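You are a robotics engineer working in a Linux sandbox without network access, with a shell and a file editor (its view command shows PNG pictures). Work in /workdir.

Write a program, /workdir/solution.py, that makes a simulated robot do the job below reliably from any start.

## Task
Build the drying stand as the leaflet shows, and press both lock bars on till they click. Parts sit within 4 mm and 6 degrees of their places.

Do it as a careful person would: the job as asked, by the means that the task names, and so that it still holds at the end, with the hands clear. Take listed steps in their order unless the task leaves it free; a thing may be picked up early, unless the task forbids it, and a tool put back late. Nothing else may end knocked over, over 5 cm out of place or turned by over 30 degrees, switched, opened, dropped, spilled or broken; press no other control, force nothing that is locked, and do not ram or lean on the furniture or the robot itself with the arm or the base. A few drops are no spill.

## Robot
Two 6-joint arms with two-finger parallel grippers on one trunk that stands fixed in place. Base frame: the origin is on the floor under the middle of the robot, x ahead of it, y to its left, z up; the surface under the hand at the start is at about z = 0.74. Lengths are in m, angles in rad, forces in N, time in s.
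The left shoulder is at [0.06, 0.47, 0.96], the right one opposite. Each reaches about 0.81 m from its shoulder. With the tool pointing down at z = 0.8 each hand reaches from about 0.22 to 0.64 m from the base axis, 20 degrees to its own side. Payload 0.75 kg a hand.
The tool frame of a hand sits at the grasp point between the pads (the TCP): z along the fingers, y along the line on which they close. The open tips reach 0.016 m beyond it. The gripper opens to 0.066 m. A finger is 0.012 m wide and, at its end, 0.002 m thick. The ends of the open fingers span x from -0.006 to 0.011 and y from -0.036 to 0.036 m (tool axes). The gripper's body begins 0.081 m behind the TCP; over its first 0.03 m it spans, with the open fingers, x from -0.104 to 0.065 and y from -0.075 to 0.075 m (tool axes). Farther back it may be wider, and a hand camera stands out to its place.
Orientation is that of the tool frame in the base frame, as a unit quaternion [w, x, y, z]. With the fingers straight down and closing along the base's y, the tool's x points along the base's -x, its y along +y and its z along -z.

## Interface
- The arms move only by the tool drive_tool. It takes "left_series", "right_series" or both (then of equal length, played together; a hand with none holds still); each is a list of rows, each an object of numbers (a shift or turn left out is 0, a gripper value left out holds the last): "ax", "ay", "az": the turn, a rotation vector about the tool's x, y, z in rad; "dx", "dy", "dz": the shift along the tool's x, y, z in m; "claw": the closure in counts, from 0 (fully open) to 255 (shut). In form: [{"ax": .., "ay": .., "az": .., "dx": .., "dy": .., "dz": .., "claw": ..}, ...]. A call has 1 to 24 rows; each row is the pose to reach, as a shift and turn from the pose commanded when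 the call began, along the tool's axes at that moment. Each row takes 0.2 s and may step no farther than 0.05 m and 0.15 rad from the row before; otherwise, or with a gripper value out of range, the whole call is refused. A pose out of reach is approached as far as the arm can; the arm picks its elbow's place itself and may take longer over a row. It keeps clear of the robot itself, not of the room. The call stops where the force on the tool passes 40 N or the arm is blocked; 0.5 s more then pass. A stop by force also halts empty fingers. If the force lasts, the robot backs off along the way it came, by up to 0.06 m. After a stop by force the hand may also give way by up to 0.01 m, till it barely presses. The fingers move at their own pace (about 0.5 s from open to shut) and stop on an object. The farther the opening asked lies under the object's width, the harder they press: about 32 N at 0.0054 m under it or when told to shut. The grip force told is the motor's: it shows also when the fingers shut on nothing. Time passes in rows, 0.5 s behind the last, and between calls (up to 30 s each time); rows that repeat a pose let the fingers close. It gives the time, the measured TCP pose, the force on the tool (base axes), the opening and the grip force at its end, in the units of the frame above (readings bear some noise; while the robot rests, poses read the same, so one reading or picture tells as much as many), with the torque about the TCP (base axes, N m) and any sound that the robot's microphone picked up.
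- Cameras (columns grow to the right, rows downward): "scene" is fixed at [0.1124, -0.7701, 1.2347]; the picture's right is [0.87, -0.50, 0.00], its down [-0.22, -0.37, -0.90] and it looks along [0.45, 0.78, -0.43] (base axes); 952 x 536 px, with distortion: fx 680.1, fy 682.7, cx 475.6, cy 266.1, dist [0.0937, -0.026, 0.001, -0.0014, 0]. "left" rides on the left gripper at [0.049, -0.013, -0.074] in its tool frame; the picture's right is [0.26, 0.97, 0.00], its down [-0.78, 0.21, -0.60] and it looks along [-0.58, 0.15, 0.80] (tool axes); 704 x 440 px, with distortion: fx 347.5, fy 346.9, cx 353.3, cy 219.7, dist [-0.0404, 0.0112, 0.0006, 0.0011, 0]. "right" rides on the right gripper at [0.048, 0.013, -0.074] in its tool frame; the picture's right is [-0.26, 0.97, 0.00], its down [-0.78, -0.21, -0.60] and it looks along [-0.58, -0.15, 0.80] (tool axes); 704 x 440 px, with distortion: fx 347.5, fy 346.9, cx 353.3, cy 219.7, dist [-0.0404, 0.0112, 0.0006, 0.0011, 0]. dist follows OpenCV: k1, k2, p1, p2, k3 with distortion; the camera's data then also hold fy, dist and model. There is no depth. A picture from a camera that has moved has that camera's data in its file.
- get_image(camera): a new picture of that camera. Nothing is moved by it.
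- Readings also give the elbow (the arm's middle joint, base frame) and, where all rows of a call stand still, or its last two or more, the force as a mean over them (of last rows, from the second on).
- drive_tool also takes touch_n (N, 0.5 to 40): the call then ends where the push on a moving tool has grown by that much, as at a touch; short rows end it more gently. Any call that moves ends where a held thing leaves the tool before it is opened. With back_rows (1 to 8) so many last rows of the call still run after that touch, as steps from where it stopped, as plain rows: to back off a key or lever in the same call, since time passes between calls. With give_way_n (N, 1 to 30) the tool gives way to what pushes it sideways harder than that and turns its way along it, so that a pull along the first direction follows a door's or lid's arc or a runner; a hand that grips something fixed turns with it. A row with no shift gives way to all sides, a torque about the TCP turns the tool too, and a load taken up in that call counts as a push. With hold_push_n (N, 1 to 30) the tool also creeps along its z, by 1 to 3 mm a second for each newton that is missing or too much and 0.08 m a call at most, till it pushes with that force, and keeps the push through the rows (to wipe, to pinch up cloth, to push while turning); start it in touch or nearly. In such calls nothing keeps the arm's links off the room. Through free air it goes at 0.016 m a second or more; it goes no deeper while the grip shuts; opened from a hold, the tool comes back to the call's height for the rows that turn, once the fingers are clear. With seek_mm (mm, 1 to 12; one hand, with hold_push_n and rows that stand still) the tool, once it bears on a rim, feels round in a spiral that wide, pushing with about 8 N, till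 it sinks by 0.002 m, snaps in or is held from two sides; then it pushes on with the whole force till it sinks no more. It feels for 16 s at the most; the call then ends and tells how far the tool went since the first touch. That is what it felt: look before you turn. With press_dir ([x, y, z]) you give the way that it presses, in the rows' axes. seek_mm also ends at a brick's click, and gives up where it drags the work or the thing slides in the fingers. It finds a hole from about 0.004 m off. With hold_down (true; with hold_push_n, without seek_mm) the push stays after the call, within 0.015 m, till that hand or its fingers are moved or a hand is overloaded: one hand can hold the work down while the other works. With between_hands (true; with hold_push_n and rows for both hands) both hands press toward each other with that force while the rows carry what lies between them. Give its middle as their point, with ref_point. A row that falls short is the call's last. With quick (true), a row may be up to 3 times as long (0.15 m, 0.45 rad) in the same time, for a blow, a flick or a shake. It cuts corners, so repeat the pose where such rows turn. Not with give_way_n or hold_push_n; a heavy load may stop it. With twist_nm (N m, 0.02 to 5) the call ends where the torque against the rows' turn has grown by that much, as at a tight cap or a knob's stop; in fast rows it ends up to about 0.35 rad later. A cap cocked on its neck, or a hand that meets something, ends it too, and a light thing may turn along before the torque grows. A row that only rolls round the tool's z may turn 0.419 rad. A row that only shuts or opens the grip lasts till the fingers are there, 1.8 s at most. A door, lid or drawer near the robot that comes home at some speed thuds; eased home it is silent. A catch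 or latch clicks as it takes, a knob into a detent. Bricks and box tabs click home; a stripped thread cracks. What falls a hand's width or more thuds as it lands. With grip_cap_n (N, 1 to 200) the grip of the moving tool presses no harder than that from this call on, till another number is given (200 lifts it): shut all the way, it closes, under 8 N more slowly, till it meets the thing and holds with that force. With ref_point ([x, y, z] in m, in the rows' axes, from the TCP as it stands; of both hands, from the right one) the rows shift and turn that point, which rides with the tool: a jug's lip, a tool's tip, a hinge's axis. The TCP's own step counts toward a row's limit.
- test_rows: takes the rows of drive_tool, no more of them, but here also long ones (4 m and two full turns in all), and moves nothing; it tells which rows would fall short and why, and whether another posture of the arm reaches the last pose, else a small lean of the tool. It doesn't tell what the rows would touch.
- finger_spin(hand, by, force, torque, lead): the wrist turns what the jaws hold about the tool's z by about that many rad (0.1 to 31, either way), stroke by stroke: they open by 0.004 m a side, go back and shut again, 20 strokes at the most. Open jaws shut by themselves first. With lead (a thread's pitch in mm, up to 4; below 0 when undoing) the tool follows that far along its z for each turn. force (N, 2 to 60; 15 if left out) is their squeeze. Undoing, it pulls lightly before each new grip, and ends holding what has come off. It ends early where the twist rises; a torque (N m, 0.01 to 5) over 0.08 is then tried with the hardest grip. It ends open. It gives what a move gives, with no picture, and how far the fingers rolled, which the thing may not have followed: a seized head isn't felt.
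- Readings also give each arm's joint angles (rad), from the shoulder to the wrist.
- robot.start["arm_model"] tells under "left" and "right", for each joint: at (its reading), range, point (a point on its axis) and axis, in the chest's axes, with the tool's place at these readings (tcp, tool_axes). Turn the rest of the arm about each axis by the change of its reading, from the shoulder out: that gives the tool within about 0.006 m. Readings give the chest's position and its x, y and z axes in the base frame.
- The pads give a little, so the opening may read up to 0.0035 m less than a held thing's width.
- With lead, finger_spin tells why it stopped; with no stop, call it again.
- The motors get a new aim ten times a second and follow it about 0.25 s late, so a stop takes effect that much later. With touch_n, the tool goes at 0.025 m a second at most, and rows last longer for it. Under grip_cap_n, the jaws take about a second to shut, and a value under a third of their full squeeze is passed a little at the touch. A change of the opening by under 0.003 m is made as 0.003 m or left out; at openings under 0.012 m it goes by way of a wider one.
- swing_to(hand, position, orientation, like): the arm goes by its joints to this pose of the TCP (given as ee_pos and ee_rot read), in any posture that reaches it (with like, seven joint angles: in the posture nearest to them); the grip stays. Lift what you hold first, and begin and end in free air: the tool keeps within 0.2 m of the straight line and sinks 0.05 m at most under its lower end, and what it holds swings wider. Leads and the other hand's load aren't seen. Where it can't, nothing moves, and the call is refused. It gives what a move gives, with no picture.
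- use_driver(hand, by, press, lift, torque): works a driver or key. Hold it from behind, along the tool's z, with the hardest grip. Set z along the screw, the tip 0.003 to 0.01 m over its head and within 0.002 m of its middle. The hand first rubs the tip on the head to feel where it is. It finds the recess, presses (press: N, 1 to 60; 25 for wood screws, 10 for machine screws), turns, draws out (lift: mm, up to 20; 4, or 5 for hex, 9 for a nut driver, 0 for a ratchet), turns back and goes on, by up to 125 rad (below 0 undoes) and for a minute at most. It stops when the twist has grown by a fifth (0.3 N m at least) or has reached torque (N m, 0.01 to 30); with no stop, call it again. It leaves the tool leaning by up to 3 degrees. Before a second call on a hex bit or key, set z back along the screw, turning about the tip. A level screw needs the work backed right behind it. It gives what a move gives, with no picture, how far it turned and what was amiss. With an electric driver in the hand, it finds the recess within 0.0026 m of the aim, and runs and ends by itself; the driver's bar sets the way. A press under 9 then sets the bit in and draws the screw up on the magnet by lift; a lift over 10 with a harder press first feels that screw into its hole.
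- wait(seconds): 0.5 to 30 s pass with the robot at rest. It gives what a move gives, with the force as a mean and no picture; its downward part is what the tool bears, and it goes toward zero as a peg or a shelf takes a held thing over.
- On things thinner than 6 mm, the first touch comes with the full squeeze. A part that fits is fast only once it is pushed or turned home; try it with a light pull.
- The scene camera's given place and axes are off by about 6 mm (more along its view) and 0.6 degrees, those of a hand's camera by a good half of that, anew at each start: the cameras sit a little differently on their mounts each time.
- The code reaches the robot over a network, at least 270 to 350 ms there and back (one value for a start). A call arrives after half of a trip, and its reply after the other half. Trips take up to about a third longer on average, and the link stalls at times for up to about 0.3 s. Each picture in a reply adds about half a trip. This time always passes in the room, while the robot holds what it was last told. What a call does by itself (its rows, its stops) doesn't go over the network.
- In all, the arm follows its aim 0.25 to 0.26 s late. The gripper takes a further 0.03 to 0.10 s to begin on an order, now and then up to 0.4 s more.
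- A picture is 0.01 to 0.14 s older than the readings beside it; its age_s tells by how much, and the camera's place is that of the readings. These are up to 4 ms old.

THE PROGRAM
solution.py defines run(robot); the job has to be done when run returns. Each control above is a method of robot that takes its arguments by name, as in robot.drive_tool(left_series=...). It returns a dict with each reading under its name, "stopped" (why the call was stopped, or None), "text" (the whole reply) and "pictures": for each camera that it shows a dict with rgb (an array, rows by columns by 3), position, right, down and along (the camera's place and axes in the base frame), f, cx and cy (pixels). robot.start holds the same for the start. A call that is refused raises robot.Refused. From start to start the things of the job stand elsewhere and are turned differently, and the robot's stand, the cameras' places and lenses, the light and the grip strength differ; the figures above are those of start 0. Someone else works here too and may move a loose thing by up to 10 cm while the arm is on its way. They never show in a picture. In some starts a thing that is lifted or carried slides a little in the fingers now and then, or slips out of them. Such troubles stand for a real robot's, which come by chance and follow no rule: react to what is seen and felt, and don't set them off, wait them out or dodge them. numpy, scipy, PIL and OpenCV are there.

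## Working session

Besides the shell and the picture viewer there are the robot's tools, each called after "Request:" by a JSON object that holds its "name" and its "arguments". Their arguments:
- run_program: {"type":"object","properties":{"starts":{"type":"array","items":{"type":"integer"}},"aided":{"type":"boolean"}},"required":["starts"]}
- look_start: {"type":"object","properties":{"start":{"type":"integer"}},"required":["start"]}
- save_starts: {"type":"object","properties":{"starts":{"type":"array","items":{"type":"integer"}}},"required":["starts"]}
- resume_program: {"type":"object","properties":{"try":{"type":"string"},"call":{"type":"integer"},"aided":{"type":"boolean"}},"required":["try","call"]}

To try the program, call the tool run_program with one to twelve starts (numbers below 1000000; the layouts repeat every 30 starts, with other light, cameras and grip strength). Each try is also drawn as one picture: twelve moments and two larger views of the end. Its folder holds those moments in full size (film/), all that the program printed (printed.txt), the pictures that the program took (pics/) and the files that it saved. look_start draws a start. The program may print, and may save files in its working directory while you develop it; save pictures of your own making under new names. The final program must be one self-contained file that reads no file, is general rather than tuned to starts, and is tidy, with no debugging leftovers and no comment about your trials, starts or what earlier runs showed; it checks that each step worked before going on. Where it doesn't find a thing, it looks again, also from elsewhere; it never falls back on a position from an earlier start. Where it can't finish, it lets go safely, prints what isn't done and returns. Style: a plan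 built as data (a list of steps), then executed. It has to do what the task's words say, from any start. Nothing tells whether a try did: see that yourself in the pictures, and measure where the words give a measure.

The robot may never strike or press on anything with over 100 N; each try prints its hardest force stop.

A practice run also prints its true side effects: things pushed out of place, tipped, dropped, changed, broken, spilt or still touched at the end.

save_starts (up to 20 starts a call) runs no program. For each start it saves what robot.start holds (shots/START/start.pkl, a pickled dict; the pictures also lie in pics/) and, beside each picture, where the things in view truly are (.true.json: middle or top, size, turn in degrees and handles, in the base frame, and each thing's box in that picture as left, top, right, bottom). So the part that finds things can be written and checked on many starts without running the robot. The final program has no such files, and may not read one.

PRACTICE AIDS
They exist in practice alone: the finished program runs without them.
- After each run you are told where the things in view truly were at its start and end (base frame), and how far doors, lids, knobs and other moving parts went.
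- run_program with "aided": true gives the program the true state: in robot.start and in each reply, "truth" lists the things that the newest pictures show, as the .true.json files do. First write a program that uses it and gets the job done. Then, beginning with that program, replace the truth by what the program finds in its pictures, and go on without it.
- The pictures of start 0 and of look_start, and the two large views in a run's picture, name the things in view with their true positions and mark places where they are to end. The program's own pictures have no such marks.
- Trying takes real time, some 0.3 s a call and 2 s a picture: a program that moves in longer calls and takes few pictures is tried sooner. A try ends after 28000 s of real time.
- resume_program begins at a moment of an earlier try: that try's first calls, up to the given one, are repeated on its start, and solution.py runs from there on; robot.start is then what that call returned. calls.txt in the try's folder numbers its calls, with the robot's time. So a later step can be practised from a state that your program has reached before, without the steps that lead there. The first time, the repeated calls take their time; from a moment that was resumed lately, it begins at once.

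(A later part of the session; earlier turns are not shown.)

```bash
cd /workdir/dev && cat src/k_job.py
```

```text
# --------------------------------------------------------------------------
# The job
# --------------------------------------------------------------------------

class Job(Hands):
    """The checks and the actions that the plan is made of."""

    def __init__(self, robot):
        super().__init__(robot)
        self.surprises = {}
        self.arranged, self.locked = set(), set()
        self.intended = None
        self.inspected = False

    def occupants(self, kind):
        """The parts that sit in their seats, by the seat's number."""
        seated = {}
        for part, (index, seat) in itertools.product(self.planner.parts(), enumerate(SEATS[kind])):
            offset = invert(self.world.base.pose @ seat) @ part.pose
            straight = min(abs(offset[0, 0]), 1 if kind == "rail" else offset[2, 2]) > np.cos(4 * DEG)
            if part.kind == kind and straight and np.linalg.norm(apply(offset, part.shape.middle) - part.shape.middle) < 3.2 * MM:
                seated[index] = part
        return seated

    def has_found(self, *kinds):
        return not self.world.lost(*kinds)

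    def find(self, *kinds):
        if not self.pictures_taken:
            self.look(*self.arms)
        self.search(*kinds)

    def is_calibrated(self, name):
        return len(self.views[name]) >= 3 and self.surprises[name] < 4 * MM

    def calibrate(self, name):
        """Looks at the board from a new and lower posture, and notes how far off the arm's model was."""
        board, arm, views = self.world.board, self.world.arms[name], self.views[name]
        self.surprises[name] = np.inf
        points = apply(board.pose, patch(0, -0.12 * arm.chain.side, 0.17, 0.17))
        self.overlook([arm], points, [max(0.44 - 0.08 * len(views), 0.28)], [50, 65, 80], views)
        believed = invert(board.pose) @ arm.hand.pose
        self.world.detect(self.look(arm)[0][0])
        self.surprises[name] = apart(believed, invert(board.pose) @ arm.hand.pose)[0]

    def is_arranged(self, *kinds):
        return kinds in self.arranged

    def arrange(self, *kinds):
        move, self.intended = self.planner.base_move(kinds, self.intended)
        if move:
            self.tow(move)
            self.examine(1)
        else:
            self.arranged.add(kinds)

    def examine(self, count):
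        """Looks afresh at the base and at all that has been put on it, from that many sides."""
        base, views = self.world.base, []
        parts = [part for part in self.planner.parts() if part.parent is base]
        for part in parts:
            part.unsettle(1, 0.7)
        points = np.concatenate([apply(part.pose, part.shape.probes[::1 + len(part.shape.probes) // 8]) for part in [base, *parts]])
        for _ in range(count):
            self.look(self.overlook(self.arms, points, [0.27, 0.33, 0.4], [35, 50, 65], views))

    def has_fitted(self, kind, count):
        return len(self.occupants(kind)) >= count

    def fit(self, kind, _):
        """Makes one move toward filling a seat."""
        world = self.world
        self.search(kind)
        seated = self.occupants(kind)
        loose = [part for part in self.planner.parts(*seated.values()) if part.kind == kind]
        if not loose or not world.base.found:
            return
        if any(part.parent for part in loose) and not self.inspected:
            self.inspect()
            return
        loose = [part for part in loose if part.dropped or part.parent] or loose
        if loose[0].parent and any(self.occupants(each) for each in {"upright": ["rail"], "rail": ["bar"]}.get(kind, [])):
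            raise Trouble(f"the {kind} sits badly under other parts")
        move = self.planner.next_move(loose, world.base.pose @ SEATS[kind], seated)
        if move.cost == np.inf:
            raise Trouble(f"no hand can bring the {kind} to its place")
        self.inspected = self.rig.clicked = False
        self.pick(move)
        if move.seat is None:
            self.lay_down(move.arm, move.goal)
        else:
            self.insert(move.arm, SEATS[kind][move.seat])
            if kind == "bar" and self.rig.clicked:
                self.locked.add(move.seat)

    def has_locked(self, count):
        return len(self.locked) >= count

    def lock(self, _):
        for index, bar in self.occupants("bar").items():
            if index not in self.locked:
                self.inspected = self.rig.clicked = False
                self.tap(bar)
                if self.rig.clicked:
                    self.locked.add(index)

    def is_inspected(self):
        return self.inspected

    def inspect(self):
        self.examine(2)
        self.inspected = True

    def recover(self):
        """Lays down what is still held, and draws the hands back from what they are close to."""
        for arm in self.arms:
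            part = self.held(arm)
            if part:
                self.glide(arm, shift(z=HOVER) @ arm.hand.pose)
                spots, rooms = self.planner.spots(part, self.planner.parts(), 25 * MM, 6 * MM)
                self.lay_down(arm, spots, np.interp(rooms, [6 * MM, 30 * MM], [2, 0]))
            elif not self.space(arm, WIDEST_GAP).allows(arm.joints, 15 * MM) or arm.gap < 5 * MM:
                self.back_off(arm)

    def is_clear(self):
        return all(np.abs(arm.joints - PARKED).max() <= 0.05 and not self.held(arm) for arm in self.arms)

    def clear(self):
        for arm in self.arms:
            self.park(arm)


# A step is tried till its check holds. Where a vital one fails, only the last step follows.
Step = collections.namedtuple("Step", "name check action arguments tries vital")

PLAN = [
    Step("find the base", Job.has_found, Job.find, ("board", "base"), 5, True),
    *(Step(f"learn the {name} arm's errors", Job.is_calibrated, Job.calibrate, (name,), 6, False) for name in ("right", "left")),
    Step("find all parts", Job.has_found, Job.find, tuple(KIT), 3, False),
    Step("bring the base's recess within reach", Job.is_arranged, Job.arrange, ("tray",), 4, False),
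    Step("lay the tray into the base", Job.has_fitted, Job.fit, ("tray", 1), 10, True),
    Step("bring the base within reach of both hands", Job.is_arranged, Job.arrange, ("upright", "rail", "bar"), 10, False),
    *(Step(f"stand upright {count} in its slot", Job.has_fitted, Job.fit, ("upright", count), 10, True) for count in (1, 2)),
    *(Step(f"lay rail {count} into its notches", Job.has_fitted, Job.fit, ("rail", count), 10, True) for count in (1, 2, 3, 4)),
    Step("set lock bar 1 on its pegs", Job.has_fitted, Job.fit, ("bar", 1), 10, True),
    Step("set lock bar 2 on its pegs", Job.has_fitted, Job.fit, ("bar", 2), 10, True),
    Step("press both lock bars till they click", Job.has_locked, Job.lock, (2,), 3, False),
    Step("look the stand over", Job.is_inspected, Job.inspect, (), 4, False),
    Step("take the hands clear", Job.is_clear, Job.clear, (), 4, False),
]


def next_step(job, tries):
    """The first step that is not done and may still be tried."""
    blocked = False
    for each in PLAN:
        if not each.check(job, *each.arguments):
            if tries[each] < each.tries and (not blocked or each is PLAN[-1]):
                return each
            blocked |= each.vital
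    return None


def run(robot):
    job, tries = Job(robot), collections.Counter()
    while current := next_step(job, tries):
        tries[current] += 1
        try:
            job.recover()
            current.action(job, *current.arguments)
        except Trouble as trouble:
            print(f"{current.name}: {trouble}")
    undone = [each.name for each in PLAN if not each.check(job, *each.arguments)]
    print("Not done: " + "; ".join(undone) if undone else "The stand is built, and both lock bars have clicked.")
```

```bash
cd /workdir/dev && cat src/i_plan.py
```

```text
# --------------------------------------------------------------------------
# Planning: which hand takes which part how, and where the base should stand
# --------------------------------------------------------------------------

HALF_TURNS = turn("z", degrees(0, 180))
APPROACH = 70 * MM
LAST_STRETCH = 5 * MM
HOVER = 30 * MM
HEADROOM = 50 * MM
WORST_COST = 15.0
RELAY_COST = 2.5
TOW_COST = 0.9
HITCH_X = 113.3


class Grip:
    """The ways to pinch one kind of part: poses of the hand in the part's axes.

    Lengths are given in mm and angles in degrees, for the part as it lies.
    Twins are the turns that leave the part looking the same.
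    """

    def __init__(self, kind, width, opening, height, places, yaws, tilts, twins=HALF_TURNS):
        self.width, self.opening, self.twins = width * MM, opening * MM, twins
        tips = products(shift(np.array(places) * MM, 0, height * MM), turn("z", degrees(yaws)),
                        shift(z=5 * MM * np.abs(np.sin(degrees(tilts)))) @ turn("y", degrees(tilts)))
        self.hands = invert(LYING[kind]) @ tips @ DOWN @ invert(TIP)
        self.costs = np.abs(tips[:, 0, 3] - places[0] * MM) / (100 * MM)

    def around(self, poses):
        """Poses of the hand, by pose of the part, twin and pinch."""
        return np.reshape(poses, (-1, 1, 1, 4, 4)) @ (self.twins[:, None] @ self.hands)


GRIPS = {
    "base": Grip("base", 14, 21.5, 12, [HITCH_X], [90, -90], [-35, -18, 0, 18, 35]),
    "tray": Grip("tray", 10, 26, 9, [0], [0], [-35, -25, -12, 0, 12, 25, 35]),
    "upright": Grip("upright", 44, 56, 2, [-3], [0, 180], [-35, -27, -15, 0, 15, 30]),
    "rail": Grip("rail", 10, 20, 3, [0, 40, -40, 65, -65], [0], [-35, -20, 0, 20, 35],
                 products(HALF_TURNS, turn("x", degrees(0, 10, -10, 20, -20, 32, -32, 44, -44)))),
    "bar": Grip("bar", 16, 26, 2, [0, 20, -20], [0], [-38, -28, -15, 0, 15, 28, 38]),
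}

# How far above their seats the parts first meet the stand.
ENTRY = {"tray": RECESS_DEPTH, "upright": SLOT_DEPTH, "rail": UPRIGHT_TOP - NOTCH_Z, "bar": PEG_HEIGHT}
# The points of each part that have to find their way in.
LEADS = {"tray": lift(rectangle(*TRAY[:2]), 0), "upright": lift(rectangle(UPRIGHT_THICK, STEM_WIDTH), 0),
         "rail": lift(rectangle(2 * SLOT_X, 0), 0), "bar": lift(rectangle(0, 64 * MM), 0)}

# A part's way in a hand to a goal, which is either the seat with that number or a spot to lay it down at.
Transfer = collections.namedtuple("Transfer", "cost arm part pinch goal seat", defaults=[None] * 5)
IMPOSSIBLE = Transfer(np.inf)


def cheapest(moves):
    return min(moves, key=lambda move: move.cost, default=IMPOSSIBLE)


def awkwardness(hands):
    """What speaks against a hand's being turned like this."""
    lean = np.arccos(np.clip(-hands[..., 2, 2], -1, 1))
    return np.where(lean < 95 * DEG, 0.5 * lean ** 2 + 2 * hands[..., 2, 1] ** 2 - 0.15 * hands[..., 2, 0], np.inf)


def reach(arm, hands):
    """How hard it is for an arm to have its hand at and above these poses."""
    costs = []
    for poses in batches(hands.reshape(-1, 4, 4)):
        (joints, strain), (raised, raised_strain) = arm.solve(poses), arm.solve(shift(z=HEADROOM) @ poses)
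        smooth = np.abs(raised - joints).max(-1) < 0.6
        costs.append(np.where(smooth, np.maximum(strain, 0.5 * raised_strain) + awkwardness(poses), np.inf))
    return np.concatenate(costs).reshape(hands.shape[:-2])


def rough_reach(arm, bases, hands):
    """The same by the arm's stretch alone, by pose of the base and pose of the hand in the base's axes."""
    shoulders, wrists = apply(invert(bases), [arm.shoulder])[:, 0], (hands @ shift(z=-WRIST_TO_TCP))[..., :3, 3]
    spans = [cdist(shoulders, wrists.reshape(-1, 3) + rise * UP) for rise in (0, HEADROOM)]
    return np.maximum(stretch(spans[0]), 0.5 * stretch(spans[1])).reshape(-1, *hands.shape[:-2]) + awkwardness(hands)


def tow_paths():
    """Paths of the base, in its own axes, as one end is drawn along a straight line and the other trails."""
    hitch, wheelbase = HITCH_X * MM, HITCH_X * MM + BASE[0] / 2
    courses, lengths = degrees(np.arange(-180, 180, 18))[:, None], np.arange(15) * 14 * MM
    skews = 2 * np.arctan(np.tan(-courses / 2) * np.exp(-lengths / wheelbase))
    paths = shift(hitch) @ turn("z", courses) @ shift(lengths) @ turn("z", skews) @ shift(-hitch)
    return HALF_TURNS[:, None, None] @ paths @ HALF_TURNS[:, None, None]


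class Yard:
    """Where a series of tows can bring the base, past the other things on the board."""

    PATHS = tow_paths()
    CORNERS = lift(rectangle(*BASE[:2]), 0)
    OUTLINE = np.concatenate([*(along(*side, 15 * MM) for side in zip(CORNERS, np.roll(CORNERS, 1, 0))),
                              0.98 * CORNERS, lift(rectangle(BASE[0] + 12 * MM, 12 * MM), 0)])

    def __init__(self, world, others):
        self.world, grip = world, GRIPS["base"]
        self.fine, self.coarse = (world.grid(cell, (0.3, 0.33)) for cell in (3 * MM, 20 * MM))
        points = self.fine.reshape(-1, 3) + 9 * MM * UP
        gaps = [other.shape.distance(apply(invert(other.pose), points)) for other in [world.cradles, *others]]
        self.rooms = np.min(gaps, 0).reshape(self.fine.shape[:2])
        hitches = products(shift(*self.coarse.reshape(-1, 3).T), turn("z", degrees(np.arange(0, 180, 15))), shift(-HITCH_X * MM))
        efforts = [reach(arm, hitches[:, None] @ grip.hands).min(1) for arm in world.arms.values()]
        self.efforts = np.min(efforts, 0).reshape(*self.coarse.shape[:2], -1)

    @staticmethod
    def cells(grid, points):
        cells = ((points - grid[0, 0])[..., :2] / (grid[1, 0, 0] - grid[0, 0, 0])).round().astype(int)
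        return tuple(np.moveaxis(np.clip(cells, 0, np.array(grid.shape[:2]) - 1), -1, 0))

    def room(self, poses):
        """The gap to other things, and the overhang."""
        gaps = [self.rooms[self.cells(self.fine, apply(batch, self.OUTLINE))].min(-1) for batch in batches(poses)]
        return np.concatenate(gaps), self.world.overhang(apply(poses, self.CORNERS)).max(-1)

    def effort(self, poses, ends):
        hitches = poses[:, :3, 3] + poses[:, :3, 0] * HITCH_X * MM * (1 - 2 * ends[:, None])
        headings = (np.arctan2(poses[:, 1, 0], poses[:, 0, 0]) / (15 * DEG)).round().astype(int) % 12
        return self.efforts[(*self.cells(self.coarse, hitches), headings)]

    def tows(self, starts):
        """All tows from some poses, as columns: last pose, cost, and indices of start, end, course and length."""
        least, most = self.room(self.world.base.pose[None])
        ways, columns = np.indices((len(starts), *self.PATHS.shape[:2])).reshape(3, -1).T, []
        efforts = self.effort(starts[ways[:, 0]], ways[:, 1])
        for length in range(1, self.PATHS.shape[2]):
            poses = starts[ways[:, 0]] @ self.PATHS[ways[:, 1], ways[:, 2], length]
            (rooms, overhangs), efforts = self.room(poses), np.maximum(efforts, self.effort(poses, ways[:, 1]))
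            free = (rooms > min(6 * MM, least - 2 * MM)) & (overhangs < max(20 * MM, most + 5 * MM)) & (efforts < 6)
            ways, efforts = ways[free], efforts[free]
            columns.append((poses[free], TOW_COST + 0.3 * efforts + 0.02 * length, np.c_[ways, np.full(len(ways), length)]))
        return [np.concatenate(column) for column in zip(*columns)]

    def explore(self, starts, costs):
        """The poses that lie within a few tows of some poses, their costs, and from which of these they are reached."""
        poses, origins, fresh = starts, np.arange(len(starts)), np.arange(len(starts))
        for _ in range(3):
            reached, extra, ways = self.tows(poses[fresh])
            count, before = len(poses), fresh[ways[:, 0]]
            poses, costs, origins = np.r_[poses, reached], np.r_[costs, costs[before] + extra], np.r_[origins, origins[before]]
            order = np.argsort(costs)
            kept = order[np.unique((slot_places(poses[order]) / (20 * MM)).round() @ 100.0 ** np.arange(4), return_index=True)[1]]
            poses, costs, origins, fresh = poses[kept], costs[kept], origins[kept], np.flatnonzero(kept >= count)
        rooms, overhangs = self.room(poses)
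        return poses, costs + np.interp(rooms, [6 * MM, 30 * MM], [2.5, 0]) + np.interp(overhangs, [0, 20 * MM], [0, 1]), origins


def slot_places(bases):
    return apply(bases, SLOTS[:, :3, 3])[..., :2].reshape(-1, 4)


class Planner:
    """Plans for the parts as they lie or, in a rehearsal, for stand-ins of them."""

    def __init__(self, world, stand_ins=None):
        self.world, self.stand_ins = world, stand_ins
        self.arms = list(world.arms.values())

    def parts(self, *without):
        parts = self.stand_ins or [part for part in self.world.parts if part.found and not part.holder]
        return [part for part in parts if part not in without]

    def scenery(self, *without):
        world = self.world
        return [world.trunk, world.surroundings, world.board, world.cradles, *self.parts(*without)]

    def after(self, move):
        """A planner for the time after a move, and the stand-in of the part that was moved."""
        stand_in = Body(move.part.shape, move.goal, move.part.kind)
        return Planner(self.world, [*self.parts(move.part), stand_in]), stand_in

    def viewpoint(self, arm, points, distances, elevations, bodies=(), shunned=()):
        """The cost and the joint angles of the best view of some points for a
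        hand's camera, past these bodies and away from the shunned poses."""
        joints, costs = viewpoints(arm, points.mean(0), distances, elevations)
        hand, here, lens = arm.hand.pose, arm.camera.pose, self.world.lenses[arm]
        cameras = arm.poses(joints, arm.gap)[2] @ arm.camera.local
        fingers = [Body(finger.shape, hand @ shift(y=sign * WIDEST_GAP / 2)) for finger, sign in zip(arm.fingers, (1, -1))]
        seen = apply(here @ invert(cameras), points).reshape(-1, 3)
        shown = (lens.holds(lens.project(seen)[0], 25) & ~hidden(seen, here[:3, 3], fingers)).reshape(-1, len(points))
        eyes = cameras[:, :3, 3]
        costs = costs + 0.15 * np.linalg.norm(joints - arm.joints, axis=1) + 4 * np.linalg.norm(eyes - points.mean(0), axis=1)
        for camera in shunned:
            costs += np.interp(np.linalg.norm(eyes - camera[:3, 3], axis=1), [0.05, 0.15], [2, 0])
            costs += np.interp(cameras[:, :3, 0] @ camera[:3, 0], [0.3, 1], [0, 1])
        chosen = np.argsort(costs - 6 * shown.mean(1))[:800]
        space = Space(arm, [*self.scenery(), *bodies], WIDEST_GAP)
        chosen = chosen[space.clearance(joints[chosen], 30 * MM) >= 30 * MM][:60]
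        views = [(costs[index] - 6 * (shown[index] & ~hidden(points, eyes[index], space.obstacles)).mean(), joints[index])
                 for index in chosen]
        return min(views, key=lambda view: view[0], default=(np.inf, None))

    @staticmethod
    def approachable(arm, kind, hands, costs, obstacles, short=0.0, enough=40):
        """The costs, made infinite but for the cheapest poses that the open hand can get to, or that far short of."""
        flat, poses = costs.ravel(), hands.reshape(-1, 4, 4)
        order, free = np.argsort(flat)[:np.isfinite(flat).sum()], np.full(flat.shape, np.inf)
        space = Space(arm, obstacles, GRIPS[kind].opening)
        while len(order) and np.isfinite(free).sum() < enough:
            chosen, order = order[:150], order[150:]
            for back, margin in [(short, 0.5 * MM), (APPROACH / 2, 4 * MM), (APPROACH, 5 * MM)]:
                joints, strain = arm.solve(poses[chosen] @ shift(z=-back))
                chosen = chosen[np.isfinite(strain) & (space.clearance(joints, margin) >= margin)]
            free[chosen] = flat[chosen]
        return free.reshape(costs.shape)

    def picks(self, arm, part):
        """The cost of picking a part up, by twin and pinch."""
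        hands = GRIPS[part.kind].around(part.pose)[0]
        costs = reach(arm, hands) + GRIPS[part.kind].costs
        for miss in self.world.misses:
            costs += np.interp(np.abs(apply(hands - miss, [(0, 0, 0), (0.02, 0, -0.05)])).max((-1, -2)), [10 * MM, 40 * MM], [1, 0])
        return self.approachable(arm, part.kind, hands, costs, self.scenery(part), LAST_STRETCH)

    def places(self, arm, kind, goals, obstacles, extra=0.0):
        """The cost of putting a part down, by goal, twin and pinch."""
        hands = GRIPS[kind].around(goals)
        return self.approachable(arm, kind, hands, reach(arm, hands) + extra, obstacles)

    def transfers(self, parts, targets):
        """For each target (goals, their costs and further obstacles) the best
        way to bring one of the parts to one of its goals."""
        kind, best = parts[0].kind, [IMPOSSIBLE] * len(targets)
        for arm in self.arms:
            picks = np.array([self.picks(arm, part) for part in parts])
            for index, (goals, goal_costs, obstacles) in enumerate(targets):
                totals = self.places(arm, kind, goals, self.scenery(*parts) + obstacles,
                                     picks.min((0, 1)) + np.reshape(goal_costs, (-1, 1, 1)))
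                if totals.min(initial=np.inf) < best[index].cost:
                    goal, _, pinch = np.unravel_index(totals.argmin(), totals.shape)
                    part, twin = np.unravel_index(picks[..., pinch].argmin(), picks.shape[:2])
                    hold = GRIPS[kind].twins[twin] @ GRIPS[kind].hands[pinch]
                    best[index] = Transfer(totals.min(), arm, parts[part], hold, goals[goal])
        return best

    def spots(self, part, others, spacing, room, turns=360):
        """Poses at which a part could lie on the board with some room around it, and the room there."""
        xs, ys = (np.arange(-size / 2, size / 2, spacing) for size in BOARD[:2])
        poses = products(shift(xs), shift(y=ys), turn("z", degrees(np.arange(0, turns, 15))), LYING[part.kind])
        poses = poses[(np.abs(apply(poses, part.shape.vertices)[..., :2]) < BOARD[:2] / 2).all((1, 2))]
        poses, rooms = self.world.board.pose @ poses, np.full(len(poses), np.inf)
        for other in [self.world.cradles, *others]:
            rooms = np.minimum(rooms, separation(part.shape, poses, other))
            poses, rooms = poses[rooms > room], rooms[rooms > room]
        return poses, rooms

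    def relay(self, part, goal):
        """The best way to lay a part down where a new pinch can bring it to a goal."""
        spots, rooms = self.spots(part, self.parts(part), 25 * MM, 12 * MM, 360 if part.kind == "upright" else 180)
        if part.kind == "rail":
            spots, rooms = (array[::1 + len(array) // 100] for array in (spots, rooms))
        onward, obstacles = np.full(len(spots), np.inf), self.scenery(part)
        hands = GRIPS[part.kind].around(spots)
        for arm in self.arms:
            totals = reach(arm, hands) + self.places(arm, part.kind, goal, obstacles)[0].min(0)
            totals[totals > totals.min((1, 2), keepdims=True)] = np.inf
            onward = np.minimum(onward, self.approachable(arm, part.kind, hands, totals, obstacles, enough=600).min((1, 2)))
        costs = onward + np.interp(rooms, [12 * MM, 30 * MM], [0.6, 0]) + RELAY_COST / 2
        return self.transfers([part], [(spots[costs < np.inf], costs[costs < np.inf], [])])[0]

    def direct(self, parts, seats, index):
        return self.transfers(parts, [(seats[[index]], 0.0, [])])[0]._replace(seat=index)

    def fill(self, parts, seats, index):
        """The best way to bring one of the parts to a seat: directly, or by laying it down first."""
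        move = self.direct(parts, seats, index)
        return cheapest([move, *(self.relay(part, seats[index]) for part in parts[:2] if move.cost > RELAY_COST)])

    def next_move(self, parts, seats, seated):
        """The next move toward filling the seats with the parts, where some seats (by number) hold a part already.
        The seat that would be the hardest to fill last is taken first."""
        if parts[0].kind == "upright":
            return self.upright_moves(parts, seats, seated)[0]
        free = [index for index in range(len(seats)) if index not in seated]
        rest = [[Body(parts[0].shape, seats[other]) for other in free if other != index] for index in free]
        moves = self.transfers(parts, [(seats[[index]], 0.0, bodies) for index, bodies in zip(free * 2, [[]] * len(free) + rest)])
        choice = np.minimum([move.cost for move in moves], WORST_COST).reshape(2, -1).sum(0).argmax()
        return self.fill(parts, seats, free[choice]) if moves[choice].cost > RELAY_COST else moves[choice]._replace(seat=free[choice])

    def upright_moves(self, parts, seats, seated):
        """The first move of the easiest way to stand the uprights up, and the cost of them all.
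        An upright may stand in one slot for a while, to go on to the other from there."""
        best, bound = IMPOSSIBLE, np.inf
        for part, index in itertools.product(parts, {0, 1} - set(seated)):
            move = self.fill([part], seats, index) if bound > 1.5 * RELAY_COST else self.direct([part], seats, index)
            total = move.cost
            if total < bound and len(parts) > 1:
                planner, standing = self.after(move._replace(goal=seats[index]))
                rest = planner.upright_moves([other for other in parts if other is not part], seats, {index: standing})[1]
                total += min(rest, 2 * WORST_COST)
            if total < bound:
                best, bound = move, total
        for index, standing in seated.items():
            move = self.direct([standing], seats, 1 - index) if bound > 1.5 * RELAY_COST else IMPOSSIBLE
            if move.cost + 1 < bound:
                total = move.cost + 1 + self.after(move)[0].fill(parts, seats, index).cost
                if total < bound:
                    best, bound = move, total
        return best, bound

    def rehearse(self, base, kind):
        """The cost of fitting the parts of one kind with the base at a pose and all earlier kinds fitted."""
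        earlier = list(SEATS)[:list(SEATS).index(kind)]
        stand = [Body(SHAPES["base"], base), *(Body(SHAPES[each], base @ seat) for each in earlier for seat in SEATS[each])]
        planner = Planner(self.world, stand + [part for part in self.parts() if part.kind not in ["base", *earlier]])
        loose, seats, seated, total = [part for part in self.parts() if part.kind == kind], base @ SEATS[kind], {}, 0.0
        if kind == "upright" and loose:
            return min(planner.upright_moves(loose, seats, seated)[1], 4 * WORST_COST)
        for _ in range(2 * len(loose)):
            move = planner.next_move(loose, seats, seated) if loose else IMPOSSIBLE
            if move.cost == np.inf:
                break
            planner, stand_in = planner.after(move)
            total += move.cost
            loose.remove(move.part)
            if move.seat is None:
                loose.insert(0, stand_in)
            else:
                seated[move.seat] = stand_in
        return total + 2 * WORST_COST * len(loose)

    def estimate(self, bases, kind):
        """The same by reach alone, for many poses of the base."""
        parts, grip = [part.pose for part in self.parts() if part.kind == kind], GRIPS[kind]
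        if not parts:
            return np.zeros(len(bases))
        picks = np.array([reach(arm, grip.around(parts)).min(1) + grip.costs for arm in self.arms])[:, :, None, None]
        totals, orders = [], list(itertools.permutations(range(len(SEATS[kind])), len(parts)))
        for batch in batches(bases, 300):
            places = np.array([rough_reach(arm, batch, grip.around(SEATS[kind])).min(2) for arm in self.arms])[:, None]
            direct = (picks + places).min((0, -1))
            passed_on = np.minimum(direct.min(-1, keepdims=True), 3 * RELAY_COST) if kind == "upright" else RELAY_COST
            table = np.minimum(direct, (np.minimum(picks.min(-1), passed_on) + places.min(-1)).min(0) + RELAY_COST)
            totals.append(np.min([table[range(len(parts)), :, order].sum(0) for order in orders], 0))
        return np.minimum(np.concatenate(totals), 2 * WORST_COST * len(parts))

    def tow(self, end, course, length, fitted):
        """The best hold for a tow, with the base's path as the move's goal."""
        base, grip = self.world.base, GRIPS["base"]
        path, pinches = base.pose @ Yard.PATHS[end, course, :length + 1], grip.twins[end] @ grip.hands
        moves = [Transfer(cost, arm, base, pinch, path)
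                 for arm in self.arms for cost, pinch in zip(reach(arm, path[:, None] @ pinches).max(0), pinches) if cost < np.inf]
        for move in sorted(moves, key=lambda move: move.cost):
            joints = move.arm.solve(path @ move.pinch)[0]
            if np.abs(np.diff(joints, axis=0)).max() < 1 and Space(move.arm, self.scenery(*fitted), grip.opening).allows(joints, 2 * MM):
                return move
        return IMPOSSIBLE

    def base_move(self, kinds, intended=None):
        """The first of some tows that make fitting these kinds of parts easier by more than they cost,
        and the pose that they lead to. A pose that was intended before is favoured."""
        base, best = self.world.base, (None, None)
        fitted = [part for part in self.parts() if base in (part, part.parent)]
        bound = sum(self.rehearse(base.pose, kind) for kind in kinds) - 2.0
        if bound < TOW_COST:
            return best
        yard = Yard(self.world, self.parts(*fitted))
        firsts, costs, ways = yard.tows(base.pose[None])
        moves = [self.tow(*way[1:], fitted) for way in ways]
        possible = [index for index, move in enumerate(moves) if move.cost < np.inf]
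        if not possible:
            return best
        spots, costs, origins = yard.explore(firsts[possible], costs[possible])
        estimates = {kind: self.estimate(spots, kind) for kind in kinds}
        hopes, places = sum(estimates.values()) + costs, slot_places(spots)
        for tried in range(40):
            favoured = intended is not None and tried < 2
            index = (hopes + np.abs(places - slot_places(intended)).max(1) / (8 * MM) if favoured else hopes).argmin()
            if hopes.min() + 0.3 * tried >= bound:
                break
            total = hopes[index] - 1.5 * favoured
            for kind in sorted(kinds, key=["tray", "bar", "upright", "rail"].index):
                if total < bound:
                    total += self.rehearse(spots[index], kind) - estimates[kind][index]
            if total < bound:
                best, bound = (moves[possible[origins[index]]]._replace(cost=total), spots[index]), total
            hopes[np.abs(places - places[index]).max(1) < 25 * MM] = np.inf
        return best
```

```bash
cd /workdir/dev && cat src/j_hands.py
```

```text
# --------------------------------------------------------------------------
# Handling: looking, picking up, sliding, lowering and letting go
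# --------------------------------------------------------------------------

# Patches to search, in the board's axes: middle (x, y) and half size (x, y).
SEARCH_AREAS = [(0, -0.17, 0.19, 0.11), (-0.02, 0, 0.16, 0.14), (-0.02, 0.21, 0.16, 0.11), (0.1, 0, 0.14, 0.14),
                (-0.12, 0.1, 0.1, 0.15), (-0.12, -0.1, 0.1, 0.15), (0, 0.3, 0.18, 0.06), (0.15, -0.15, 0.1, 0.15),
                (0.15, 0.15, 0.1, 0.15)]
# Further heights to search at: across other parts, on the base, on the tray, on top of the stand.
SEARCH_LEVELS = np.array([6, 20, 34, 162]) * MM


def patch(x, y, half_x, half_y):
    return np.array([(x + i * half_x, y + j * half_y, 30 * MM) for i in np.linspace(-1, 1, 6) for j in np.linspace(-1, 1, 6)])


def misfit(shape, pose, goal):
    """How far a shape's points lie from where they belong, at the most."""
    return np.linalg.norm(apply(pose, shape.vertices) - apply(goal, shape.vertices), axis=1).max()


class Hands:
    def __init__(self, robot):
        self.world = World()
        self.rig = Rig(robot, self.world)
        self.planner = Planner(self.world)
        self.arms = list(self.world.arms.values())
        self.pictures_taken = collections.Counter()
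        self.views = collections.defaultdict(list)
        for arm in self.arms:
            self.rig.anchor(arm)

    def other(self, arm):
        return self.arms[arm is self.arms[0]]

    def held(self, arm):
        return next((part for part in self.world.parts if part.holder is arm), None)

    def bodies(self, arm, joints):
        """An arm's bodies and its load, at these joint angles."""
        poses, part = arm.poses(joints, arm.gap), self.held(arm)
        load = [Body(part.shape, poses[2] @ part.local)] if part else []
        return [Body(body.shape, pose) for body, pose in zip(arm.bodies, poses)] + load

    def space(self, arm, gap, scenery=True):
        part, other = self.held(arm), self.other(arm)
        obstacles = self.bodies(other, other.joints) + (self.planner.scenery() if scenery else [])
        return Space(arm, obstacles, gap, part and Body(part.shape, part.local))

    def moved(self, arm, stop=None):
        """Checks after a move that the load is still held and that the arm was not stopped."""
        part = self.held(arm)
        if part and arm.gap < GRIPS[part.kind].width - 5 * MM:
            part.lay(part.pose, 10, 5)
            part.dropped = True
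            self.world.lose(part)
            raise Trouble(f"the {part.kind} is not between the fingers")
        if stop:
            raise Trouble(f"the {arm.name} arm was {stop}")

    def travel(self, arm, joints, gap=None, then=()):
        """Takes an arm to joint angles, first parking the other if that is in the way there or of what then follows."""
        widest = max(arm.gap, gap or 0.0)
        path = None
        if self.space(arm, widest, scenery=False).allows(np.array([joints, *then]), TRAVEL_CLEARANCE):
            path = self.space(arm, widest).route(arm.joints, joints)
        if path is None and joints is not PARKED:
            self.park(self.other(arm))
            path = self.space(arm, widest).route(arm.joints, joints)
        if path is None:
            raise Trouble(f"the {arm.name} arm has no free way")
        self.moved(arm, self.rig.follow(arm, path, gap))

    def park(self, arm):
        if np.abs(arm.joints - PARKED).max() > 0.05:
            self.travel(arm, PARKED)

    def glide(self, arm, pose, **options):
        self.moved(arm, self.rig.glide(arm, pose, **options))

    def look(self, *arms, focus=None):
        """Takes a picture with each of these hands and updates the belief."""
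        pictures = [self.rig.photograph(arm) for arm in arms]
        for arm, picture in zip(arms, pictures):
            self.pictures_taken[arm] += 1
            if self.pictures_taken[arm] <= 3 and not self.held(arm):
                self.world.aim_camera(arm, picture)
        return pictures, self.world.absorb(pictures, focus)

    def overlook(self, arms, points, distances, elevations, views):
        """Brings the best placed of these hands' cameras over some points, for a view that is added to earlier ones."""
        options = [(*self.planner.viewpoint(arm, points, distances, elevations, self.bodies(self.other(arm), PARKED), views), arm)
                   for arm in arms]
        _, joints, arm = min(options, key=lambda option: option[0])
        if joints is None:
            raise Trouble("no camera can get a view")
        views.append(arm.poses(joints, arm.gap)[2] @ arm.camera.local)
        self.park(self.other(arm))
        self.travel(arm, joints, WIDEST_GAP)
        return arm

    def search(self, *kinds):
        """Looks from above till no thing of these kinds is lost: first where one was last, then all over."""
        world = self.world
        for _ in range(4):
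            if world.lost("board"):
                points = apply(world.board.pose, patch(0, 0, 0.24, 0.33))
                world.detect(self.look(self.overlook(self.arms, points, [0.45, 0.52], [62, 74, 85], self.views["board"]))[0][0])
        lasts = [apply(invert(world.board.pose), part.pose[:3, 3]) for part in world.lost(*kinds)]
        areas = [(*place[:2].round(2), size, size) for size in (0.12, 0.15) for place in lasts if place[2] > -0.05]
        for area in areas + SEARCH_AREAS:
            if world.board.found and world.lost(*kinds):
                points, views = apply(world.board.pose, patch(*area)), self.views[area]
                picture = self.look(self.overlook(self.arms, points, [0.28, 0.35, 0.42], [62, 74, 85], views))[0][0]
                thorough = len(views) > 1 or any(part.dropped for part in world.lost(*kinds))
                world.detect(picture, SEARCH_LEVELS if thorough else ())
        if world.lost(*kinds):
            world.phantoms.clear()

    def watch(self, arm, points, bodies, shunned=()):
        """Brings a free hand's camera close to some points, if it can get there."""
        _, joints = self.planner.viewpoint(arm, points, [0.16, 0.21, 0.27, 0.35], [25, 38, 52], bodies, shunned)
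        if joints is not None:
            path = self.space(arm, WIDEST_GAP).route(arm.joints, joints)
            if path is not None:
                self.moved(arm, self.rig.follow(arm, path, WIDEST_GAP))

    def grasp(self, move):
        """Closes a hand on a part, looking twice on the way in. The pinch counts as a miss till it holds."""
        arm, part, grip = move.arm, move.part, GRIPS[move.part.kind]
        planned = part.pose
        above, at = arm.solve(planned @ move.pinch @ shift(z=[-APPROACH, 0]))[0]
        roomy = Space(arm, self.planner.scenery(), WIDEST_GAP).allows(above, 12 * MM)
        if not roomy:
            self.rig.grip(arm, grip.opening)
        self.world.misses.append(planned @ move.pinch)
        self.travel(arm, above, WIDEST_GAP if roomy else None, [at])
        part.unsettle(1.5, 0.7)
        for back, stride in [(22 * MM, 8 * MM), (LAST_STRETCH, 5 * MM)]:
            verdict = Evidence(self.look(arm, focus=part)[1], part)
            if verdict.count > 25 and not verdict.likely:
                self.world.lose(part)
                self.world.phantoms.append(Body(part.shape, planned))
            if not part.found or misfit(part.shape, part.pose, planned) > 15 * MM:
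                raise Trouble(f"the {part.kind} is not where it was")
            self.approach(arm, part, move.pinch @ shift(z=-back), 6 * MM, stride=stride, gap=grip.opening)
        self.approach(arm, part, move.pinch, 1.8 * MM, gap=grip.width + 4 * MM)
        self.rig.grip(arm, 0.0)
        part.pinch(arm, move.pinch)
        self.moved(arm)
        self.world.misses.clear()

    def approach(self, arm, part, offset, tolerance, **options):
        """Glides to a pose in a part's axes, a second time if the first falls short."""
        for _ in range(2):
            self.glide(arm, part.pose @ offset, **options)
            if apart(arm.hand.pose, part.pose @ offset)[0] < tolerance:
                return
        if apart(arm.hand.pose, part.pose @ offset)[0] > tolerance + 2.5 * MM:
            part.unsettle(5, 3)
            raise Trouble(f"the fingers did not get down beside the {part.kind}")

    def pick(self, move):
        rise = 14 * MM + (ENTRY[move.part.kind] if move.part.parent else 0.0)
        self.grasp(move)
        lifted = shift(z=rise) @ move.arm.hand.pose
        self.glide(move.arm, lifted, stride=5 * MM)
        self.glide(move.arm, lifted @ shift(z=-50 * MM), stride=12 * MM)

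    def back_off(self, arm):
        """Draws a hand back from the work, along the fingers or upward, whichever has more room."""
        hand, steps = arm.hand.pose, np.linspace(0.25, 1, 4) * APPROACH
        ways = [hand @ shift(z=-steps), shift(z=steps / 2) @ hand @ shift(z=-steps / 2), shift(z=steps) @ hand]
        rooms = []
        for way in ways:
            joints, strain = arm.solve(way)
            rooms.append(self.space(arm, arm.gap).clearance(joints, 2 * MM).sum() - np.isinf(strain).sum())
        self.glide(arm, ways[np.argmax(rooms)][-1], stride=10 * MM)

    def open_fingers(self, arm, gap):
        self.rig.follow(arm, [arm.joints])
        self.rig.grip(arm, gap)

    def tow(self, move):
        """Pinches the base's end wall, raises that end a little and draws the base along a path."""
        arm, base = move.arm, move.part
        self.park(self.other(arm))
        self.grasp(move)
        path = base.pose @ invert(move.goal[0]) @ move.goal
        halfway = [between(first, last, share) for first, last in zip(path, path[1:]) for share in (0, 0.5)]
        hands = np.array([*(shift(z=4 * MM) @ np.array([*halfway, path[-1]])), path[-1]]) @ invert(base.local)
        stop = self.rig.follow(arm, arm.solve(hands)[0])
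        reached = base.pose
        self.open_fingers(arm, GRIPS["base"].opening + 2 * MM)
        base.lay(shift(*reached[:2, 3], self.world.board.pose[2, 3]) @ turn("z", heading(reached)), 10, 5)
        self.world.board.unsettle(1, 0.3)
        self.back_off(arm)
        self.moved(arm, stop)

    def placing(self, arm, goals, goal_costs=0.0):
        """The goal, and the twin of it, that a hand can best bring its load to."""
        part = self.held(arm)
        twins = GRIPS[part.kind].twins
        hands = np.reshape(goals, (-1, 1, 4, 4)) @ twins @ invert(part.local)
        costs = reach(arm, hands) + np.reshape(goal_costs, (-1, 1))
        costs = self.planner.approachable(arm, part.kind, shift(z=2 * MM) @ hands, costs, self.planner.scenery())
        if not np.isfinite(costs).any():
            raise Trouble(f"the {part.kind} can't be put down as it is held")
        goal, twin = np.unravel_index(costs.argmin(), costs.shape)
        return np.reshape(goals, (-1, 4, 4))[goal], twins[twin]

    def lay_down(self, arm, goals, goal_costs=0.0):
        """Lays what a hand holds flat at the best of some spots."""
        part = self.held(arm)
        goal, twin = self.placing(arm, goals, goal_costs)
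        above, at = arm.solve(shift(z=[HOVER + 10 * MM, 0]) @ goal @ twin @ invert(part.local))[0]
        self.travel(arm, above, then=[at])
        part.unsettle(2, 1.5)
        self.look(arm)
        self.glide(arm, goal @ twin @ invert(part.local), stride=5 * MM)
        self.open_fingers(arm, GRIPS[part.kind].opening)
        part.lay(goal, 4, 3)
        self.back_off(arm)
        self.look(arm)

    def insert(self, arm, seat):
        """Lowers what a hand holds into a seat of the stand, watched by both cameras, and lets go."""
        part, base, watcher = self.held(arm), self.world.base, self.other(arm)
        entry, twin = ENTRY[part.kind], self.placing(arm, base.pose @ seat)[1]

        def hand(height):
            return shift(z=height) @ base.pose @ seat @ twin @ invert(part.local)

        def miss():
            offsets = apply(part.pose @ invert(twin), LEADS[part.kind]) - apply(base.pose @ seat, LEADS[part.kind])
            return np.linalg.norm(offsets[:, :2], axis=1).max(), offsets[:, 2].max()

        above, at = arm.solve(hand([entry + HOVER, 0]))[0]
        self.travel(arm, above, then=[at])
        points = part.shape.probes[part.shape.probes[:, 2] < 60 * MM]
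        self.watch(watcher, apply(shift(z=entry + 5 * MM) @ base.pose @ seat, points[::1 + len(points) // 30]),
                   self.bodies(arm, above) + self.bodies(arm, at) + self.bodies(arm, arm.solve(hand(0) @ shift(z=-APPROACH))[0]))
        part.unsettle(2, 1.5)
        self.look(arm, watcher)
        self.glide(arm, hand(entry + 8 * MM))
        for _ in range(8):
            part.unsettle(0.3, 0.2)
            self.look(arm, watcher)
            for _ in range(4):
                self.glide(arm, hand(entry + 2.5 * MM), stride=4 * MM)
                if miss()[0] < 0.7 * MM:
                    break
            self.glide(arm, hand(max(entry - 6 * MM, -1 * MM)), stride=4 * MM)
            part.unsettle(0.5, 0.5)
            base.unsettle(0.3, 0.1)
            self.look(arm, watcher)
            if miss()[1] < entry - 2.5 * MM:
                break
            self.glide(arm, shift(z=5 * MM) @ arm.hand.pose)
        else:
            raise Trouble(f"the {part.kind} does not go in")
        self.glide(arm, hand(0), stride=4 * MM, push=-5 * UP)
        if part.kind == "bar":
            self.press(arm)
        self.open_fingers(arm, GRIPS[part.kind].opening)
        part.put(part.pose @ invert(twin), spread(1.5, 1.2))
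        part.holder, part.dropped = None, False
        part.attach(base)
        base.unsettle(1, 0.5)
        self.back_off(arm)
        self.look(arm, watcher)

    def press(self, arm):
        """Pushes down, harder each time, till there is a click."""
        joints = arm.joints
        for force in (28, 40, 52, 62):
            if not self.rig.clicked:
                self.rig.follow(arm, [joints], push=-force * UP)

    def tap(self, part):
        """Presses on the top of a part with shut fingers."""
        top = shift(*apply(part.pose, part.shape.middle + part.shape.half * UP))
        hands = products(top, turn("z", degrees(np.arange(0, 360, 20))), turn("y", degrees(-45, -30, -15, 0, 15, 30, 45)), DOWN, invert(TIP))
        costs = np.array([self.planner.approachable(arm, "rail", hands, reach(arm, hands), self.planner.scenery(part))
                          for arm in self.arms])
        if costs.min() == np.inf:
            raise Trouble(f"no hand can press on the {part.kind}")
        side, index = np.unravel_index(costs.argmin(), costs.shape)
        arm, offset = self.arms[side], invert(part.pose) @ hands[index]
        above, at = arm.solve(hands[index] @ shift(z=[-APPROACH, 0]))[0]
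        self.travel(arm, above, WIDEST_GAP, [at])
        self.look(arm)
        self.approach(arm, part, shift(z=6 * MM) @ offset, 1.8 * MM, gap=0.0)
        self.glide(arm, part.pose @ offset, stride=3 * MM, push=-5 * UP)
        self.press(arm)
        self.back_off(arm)
```

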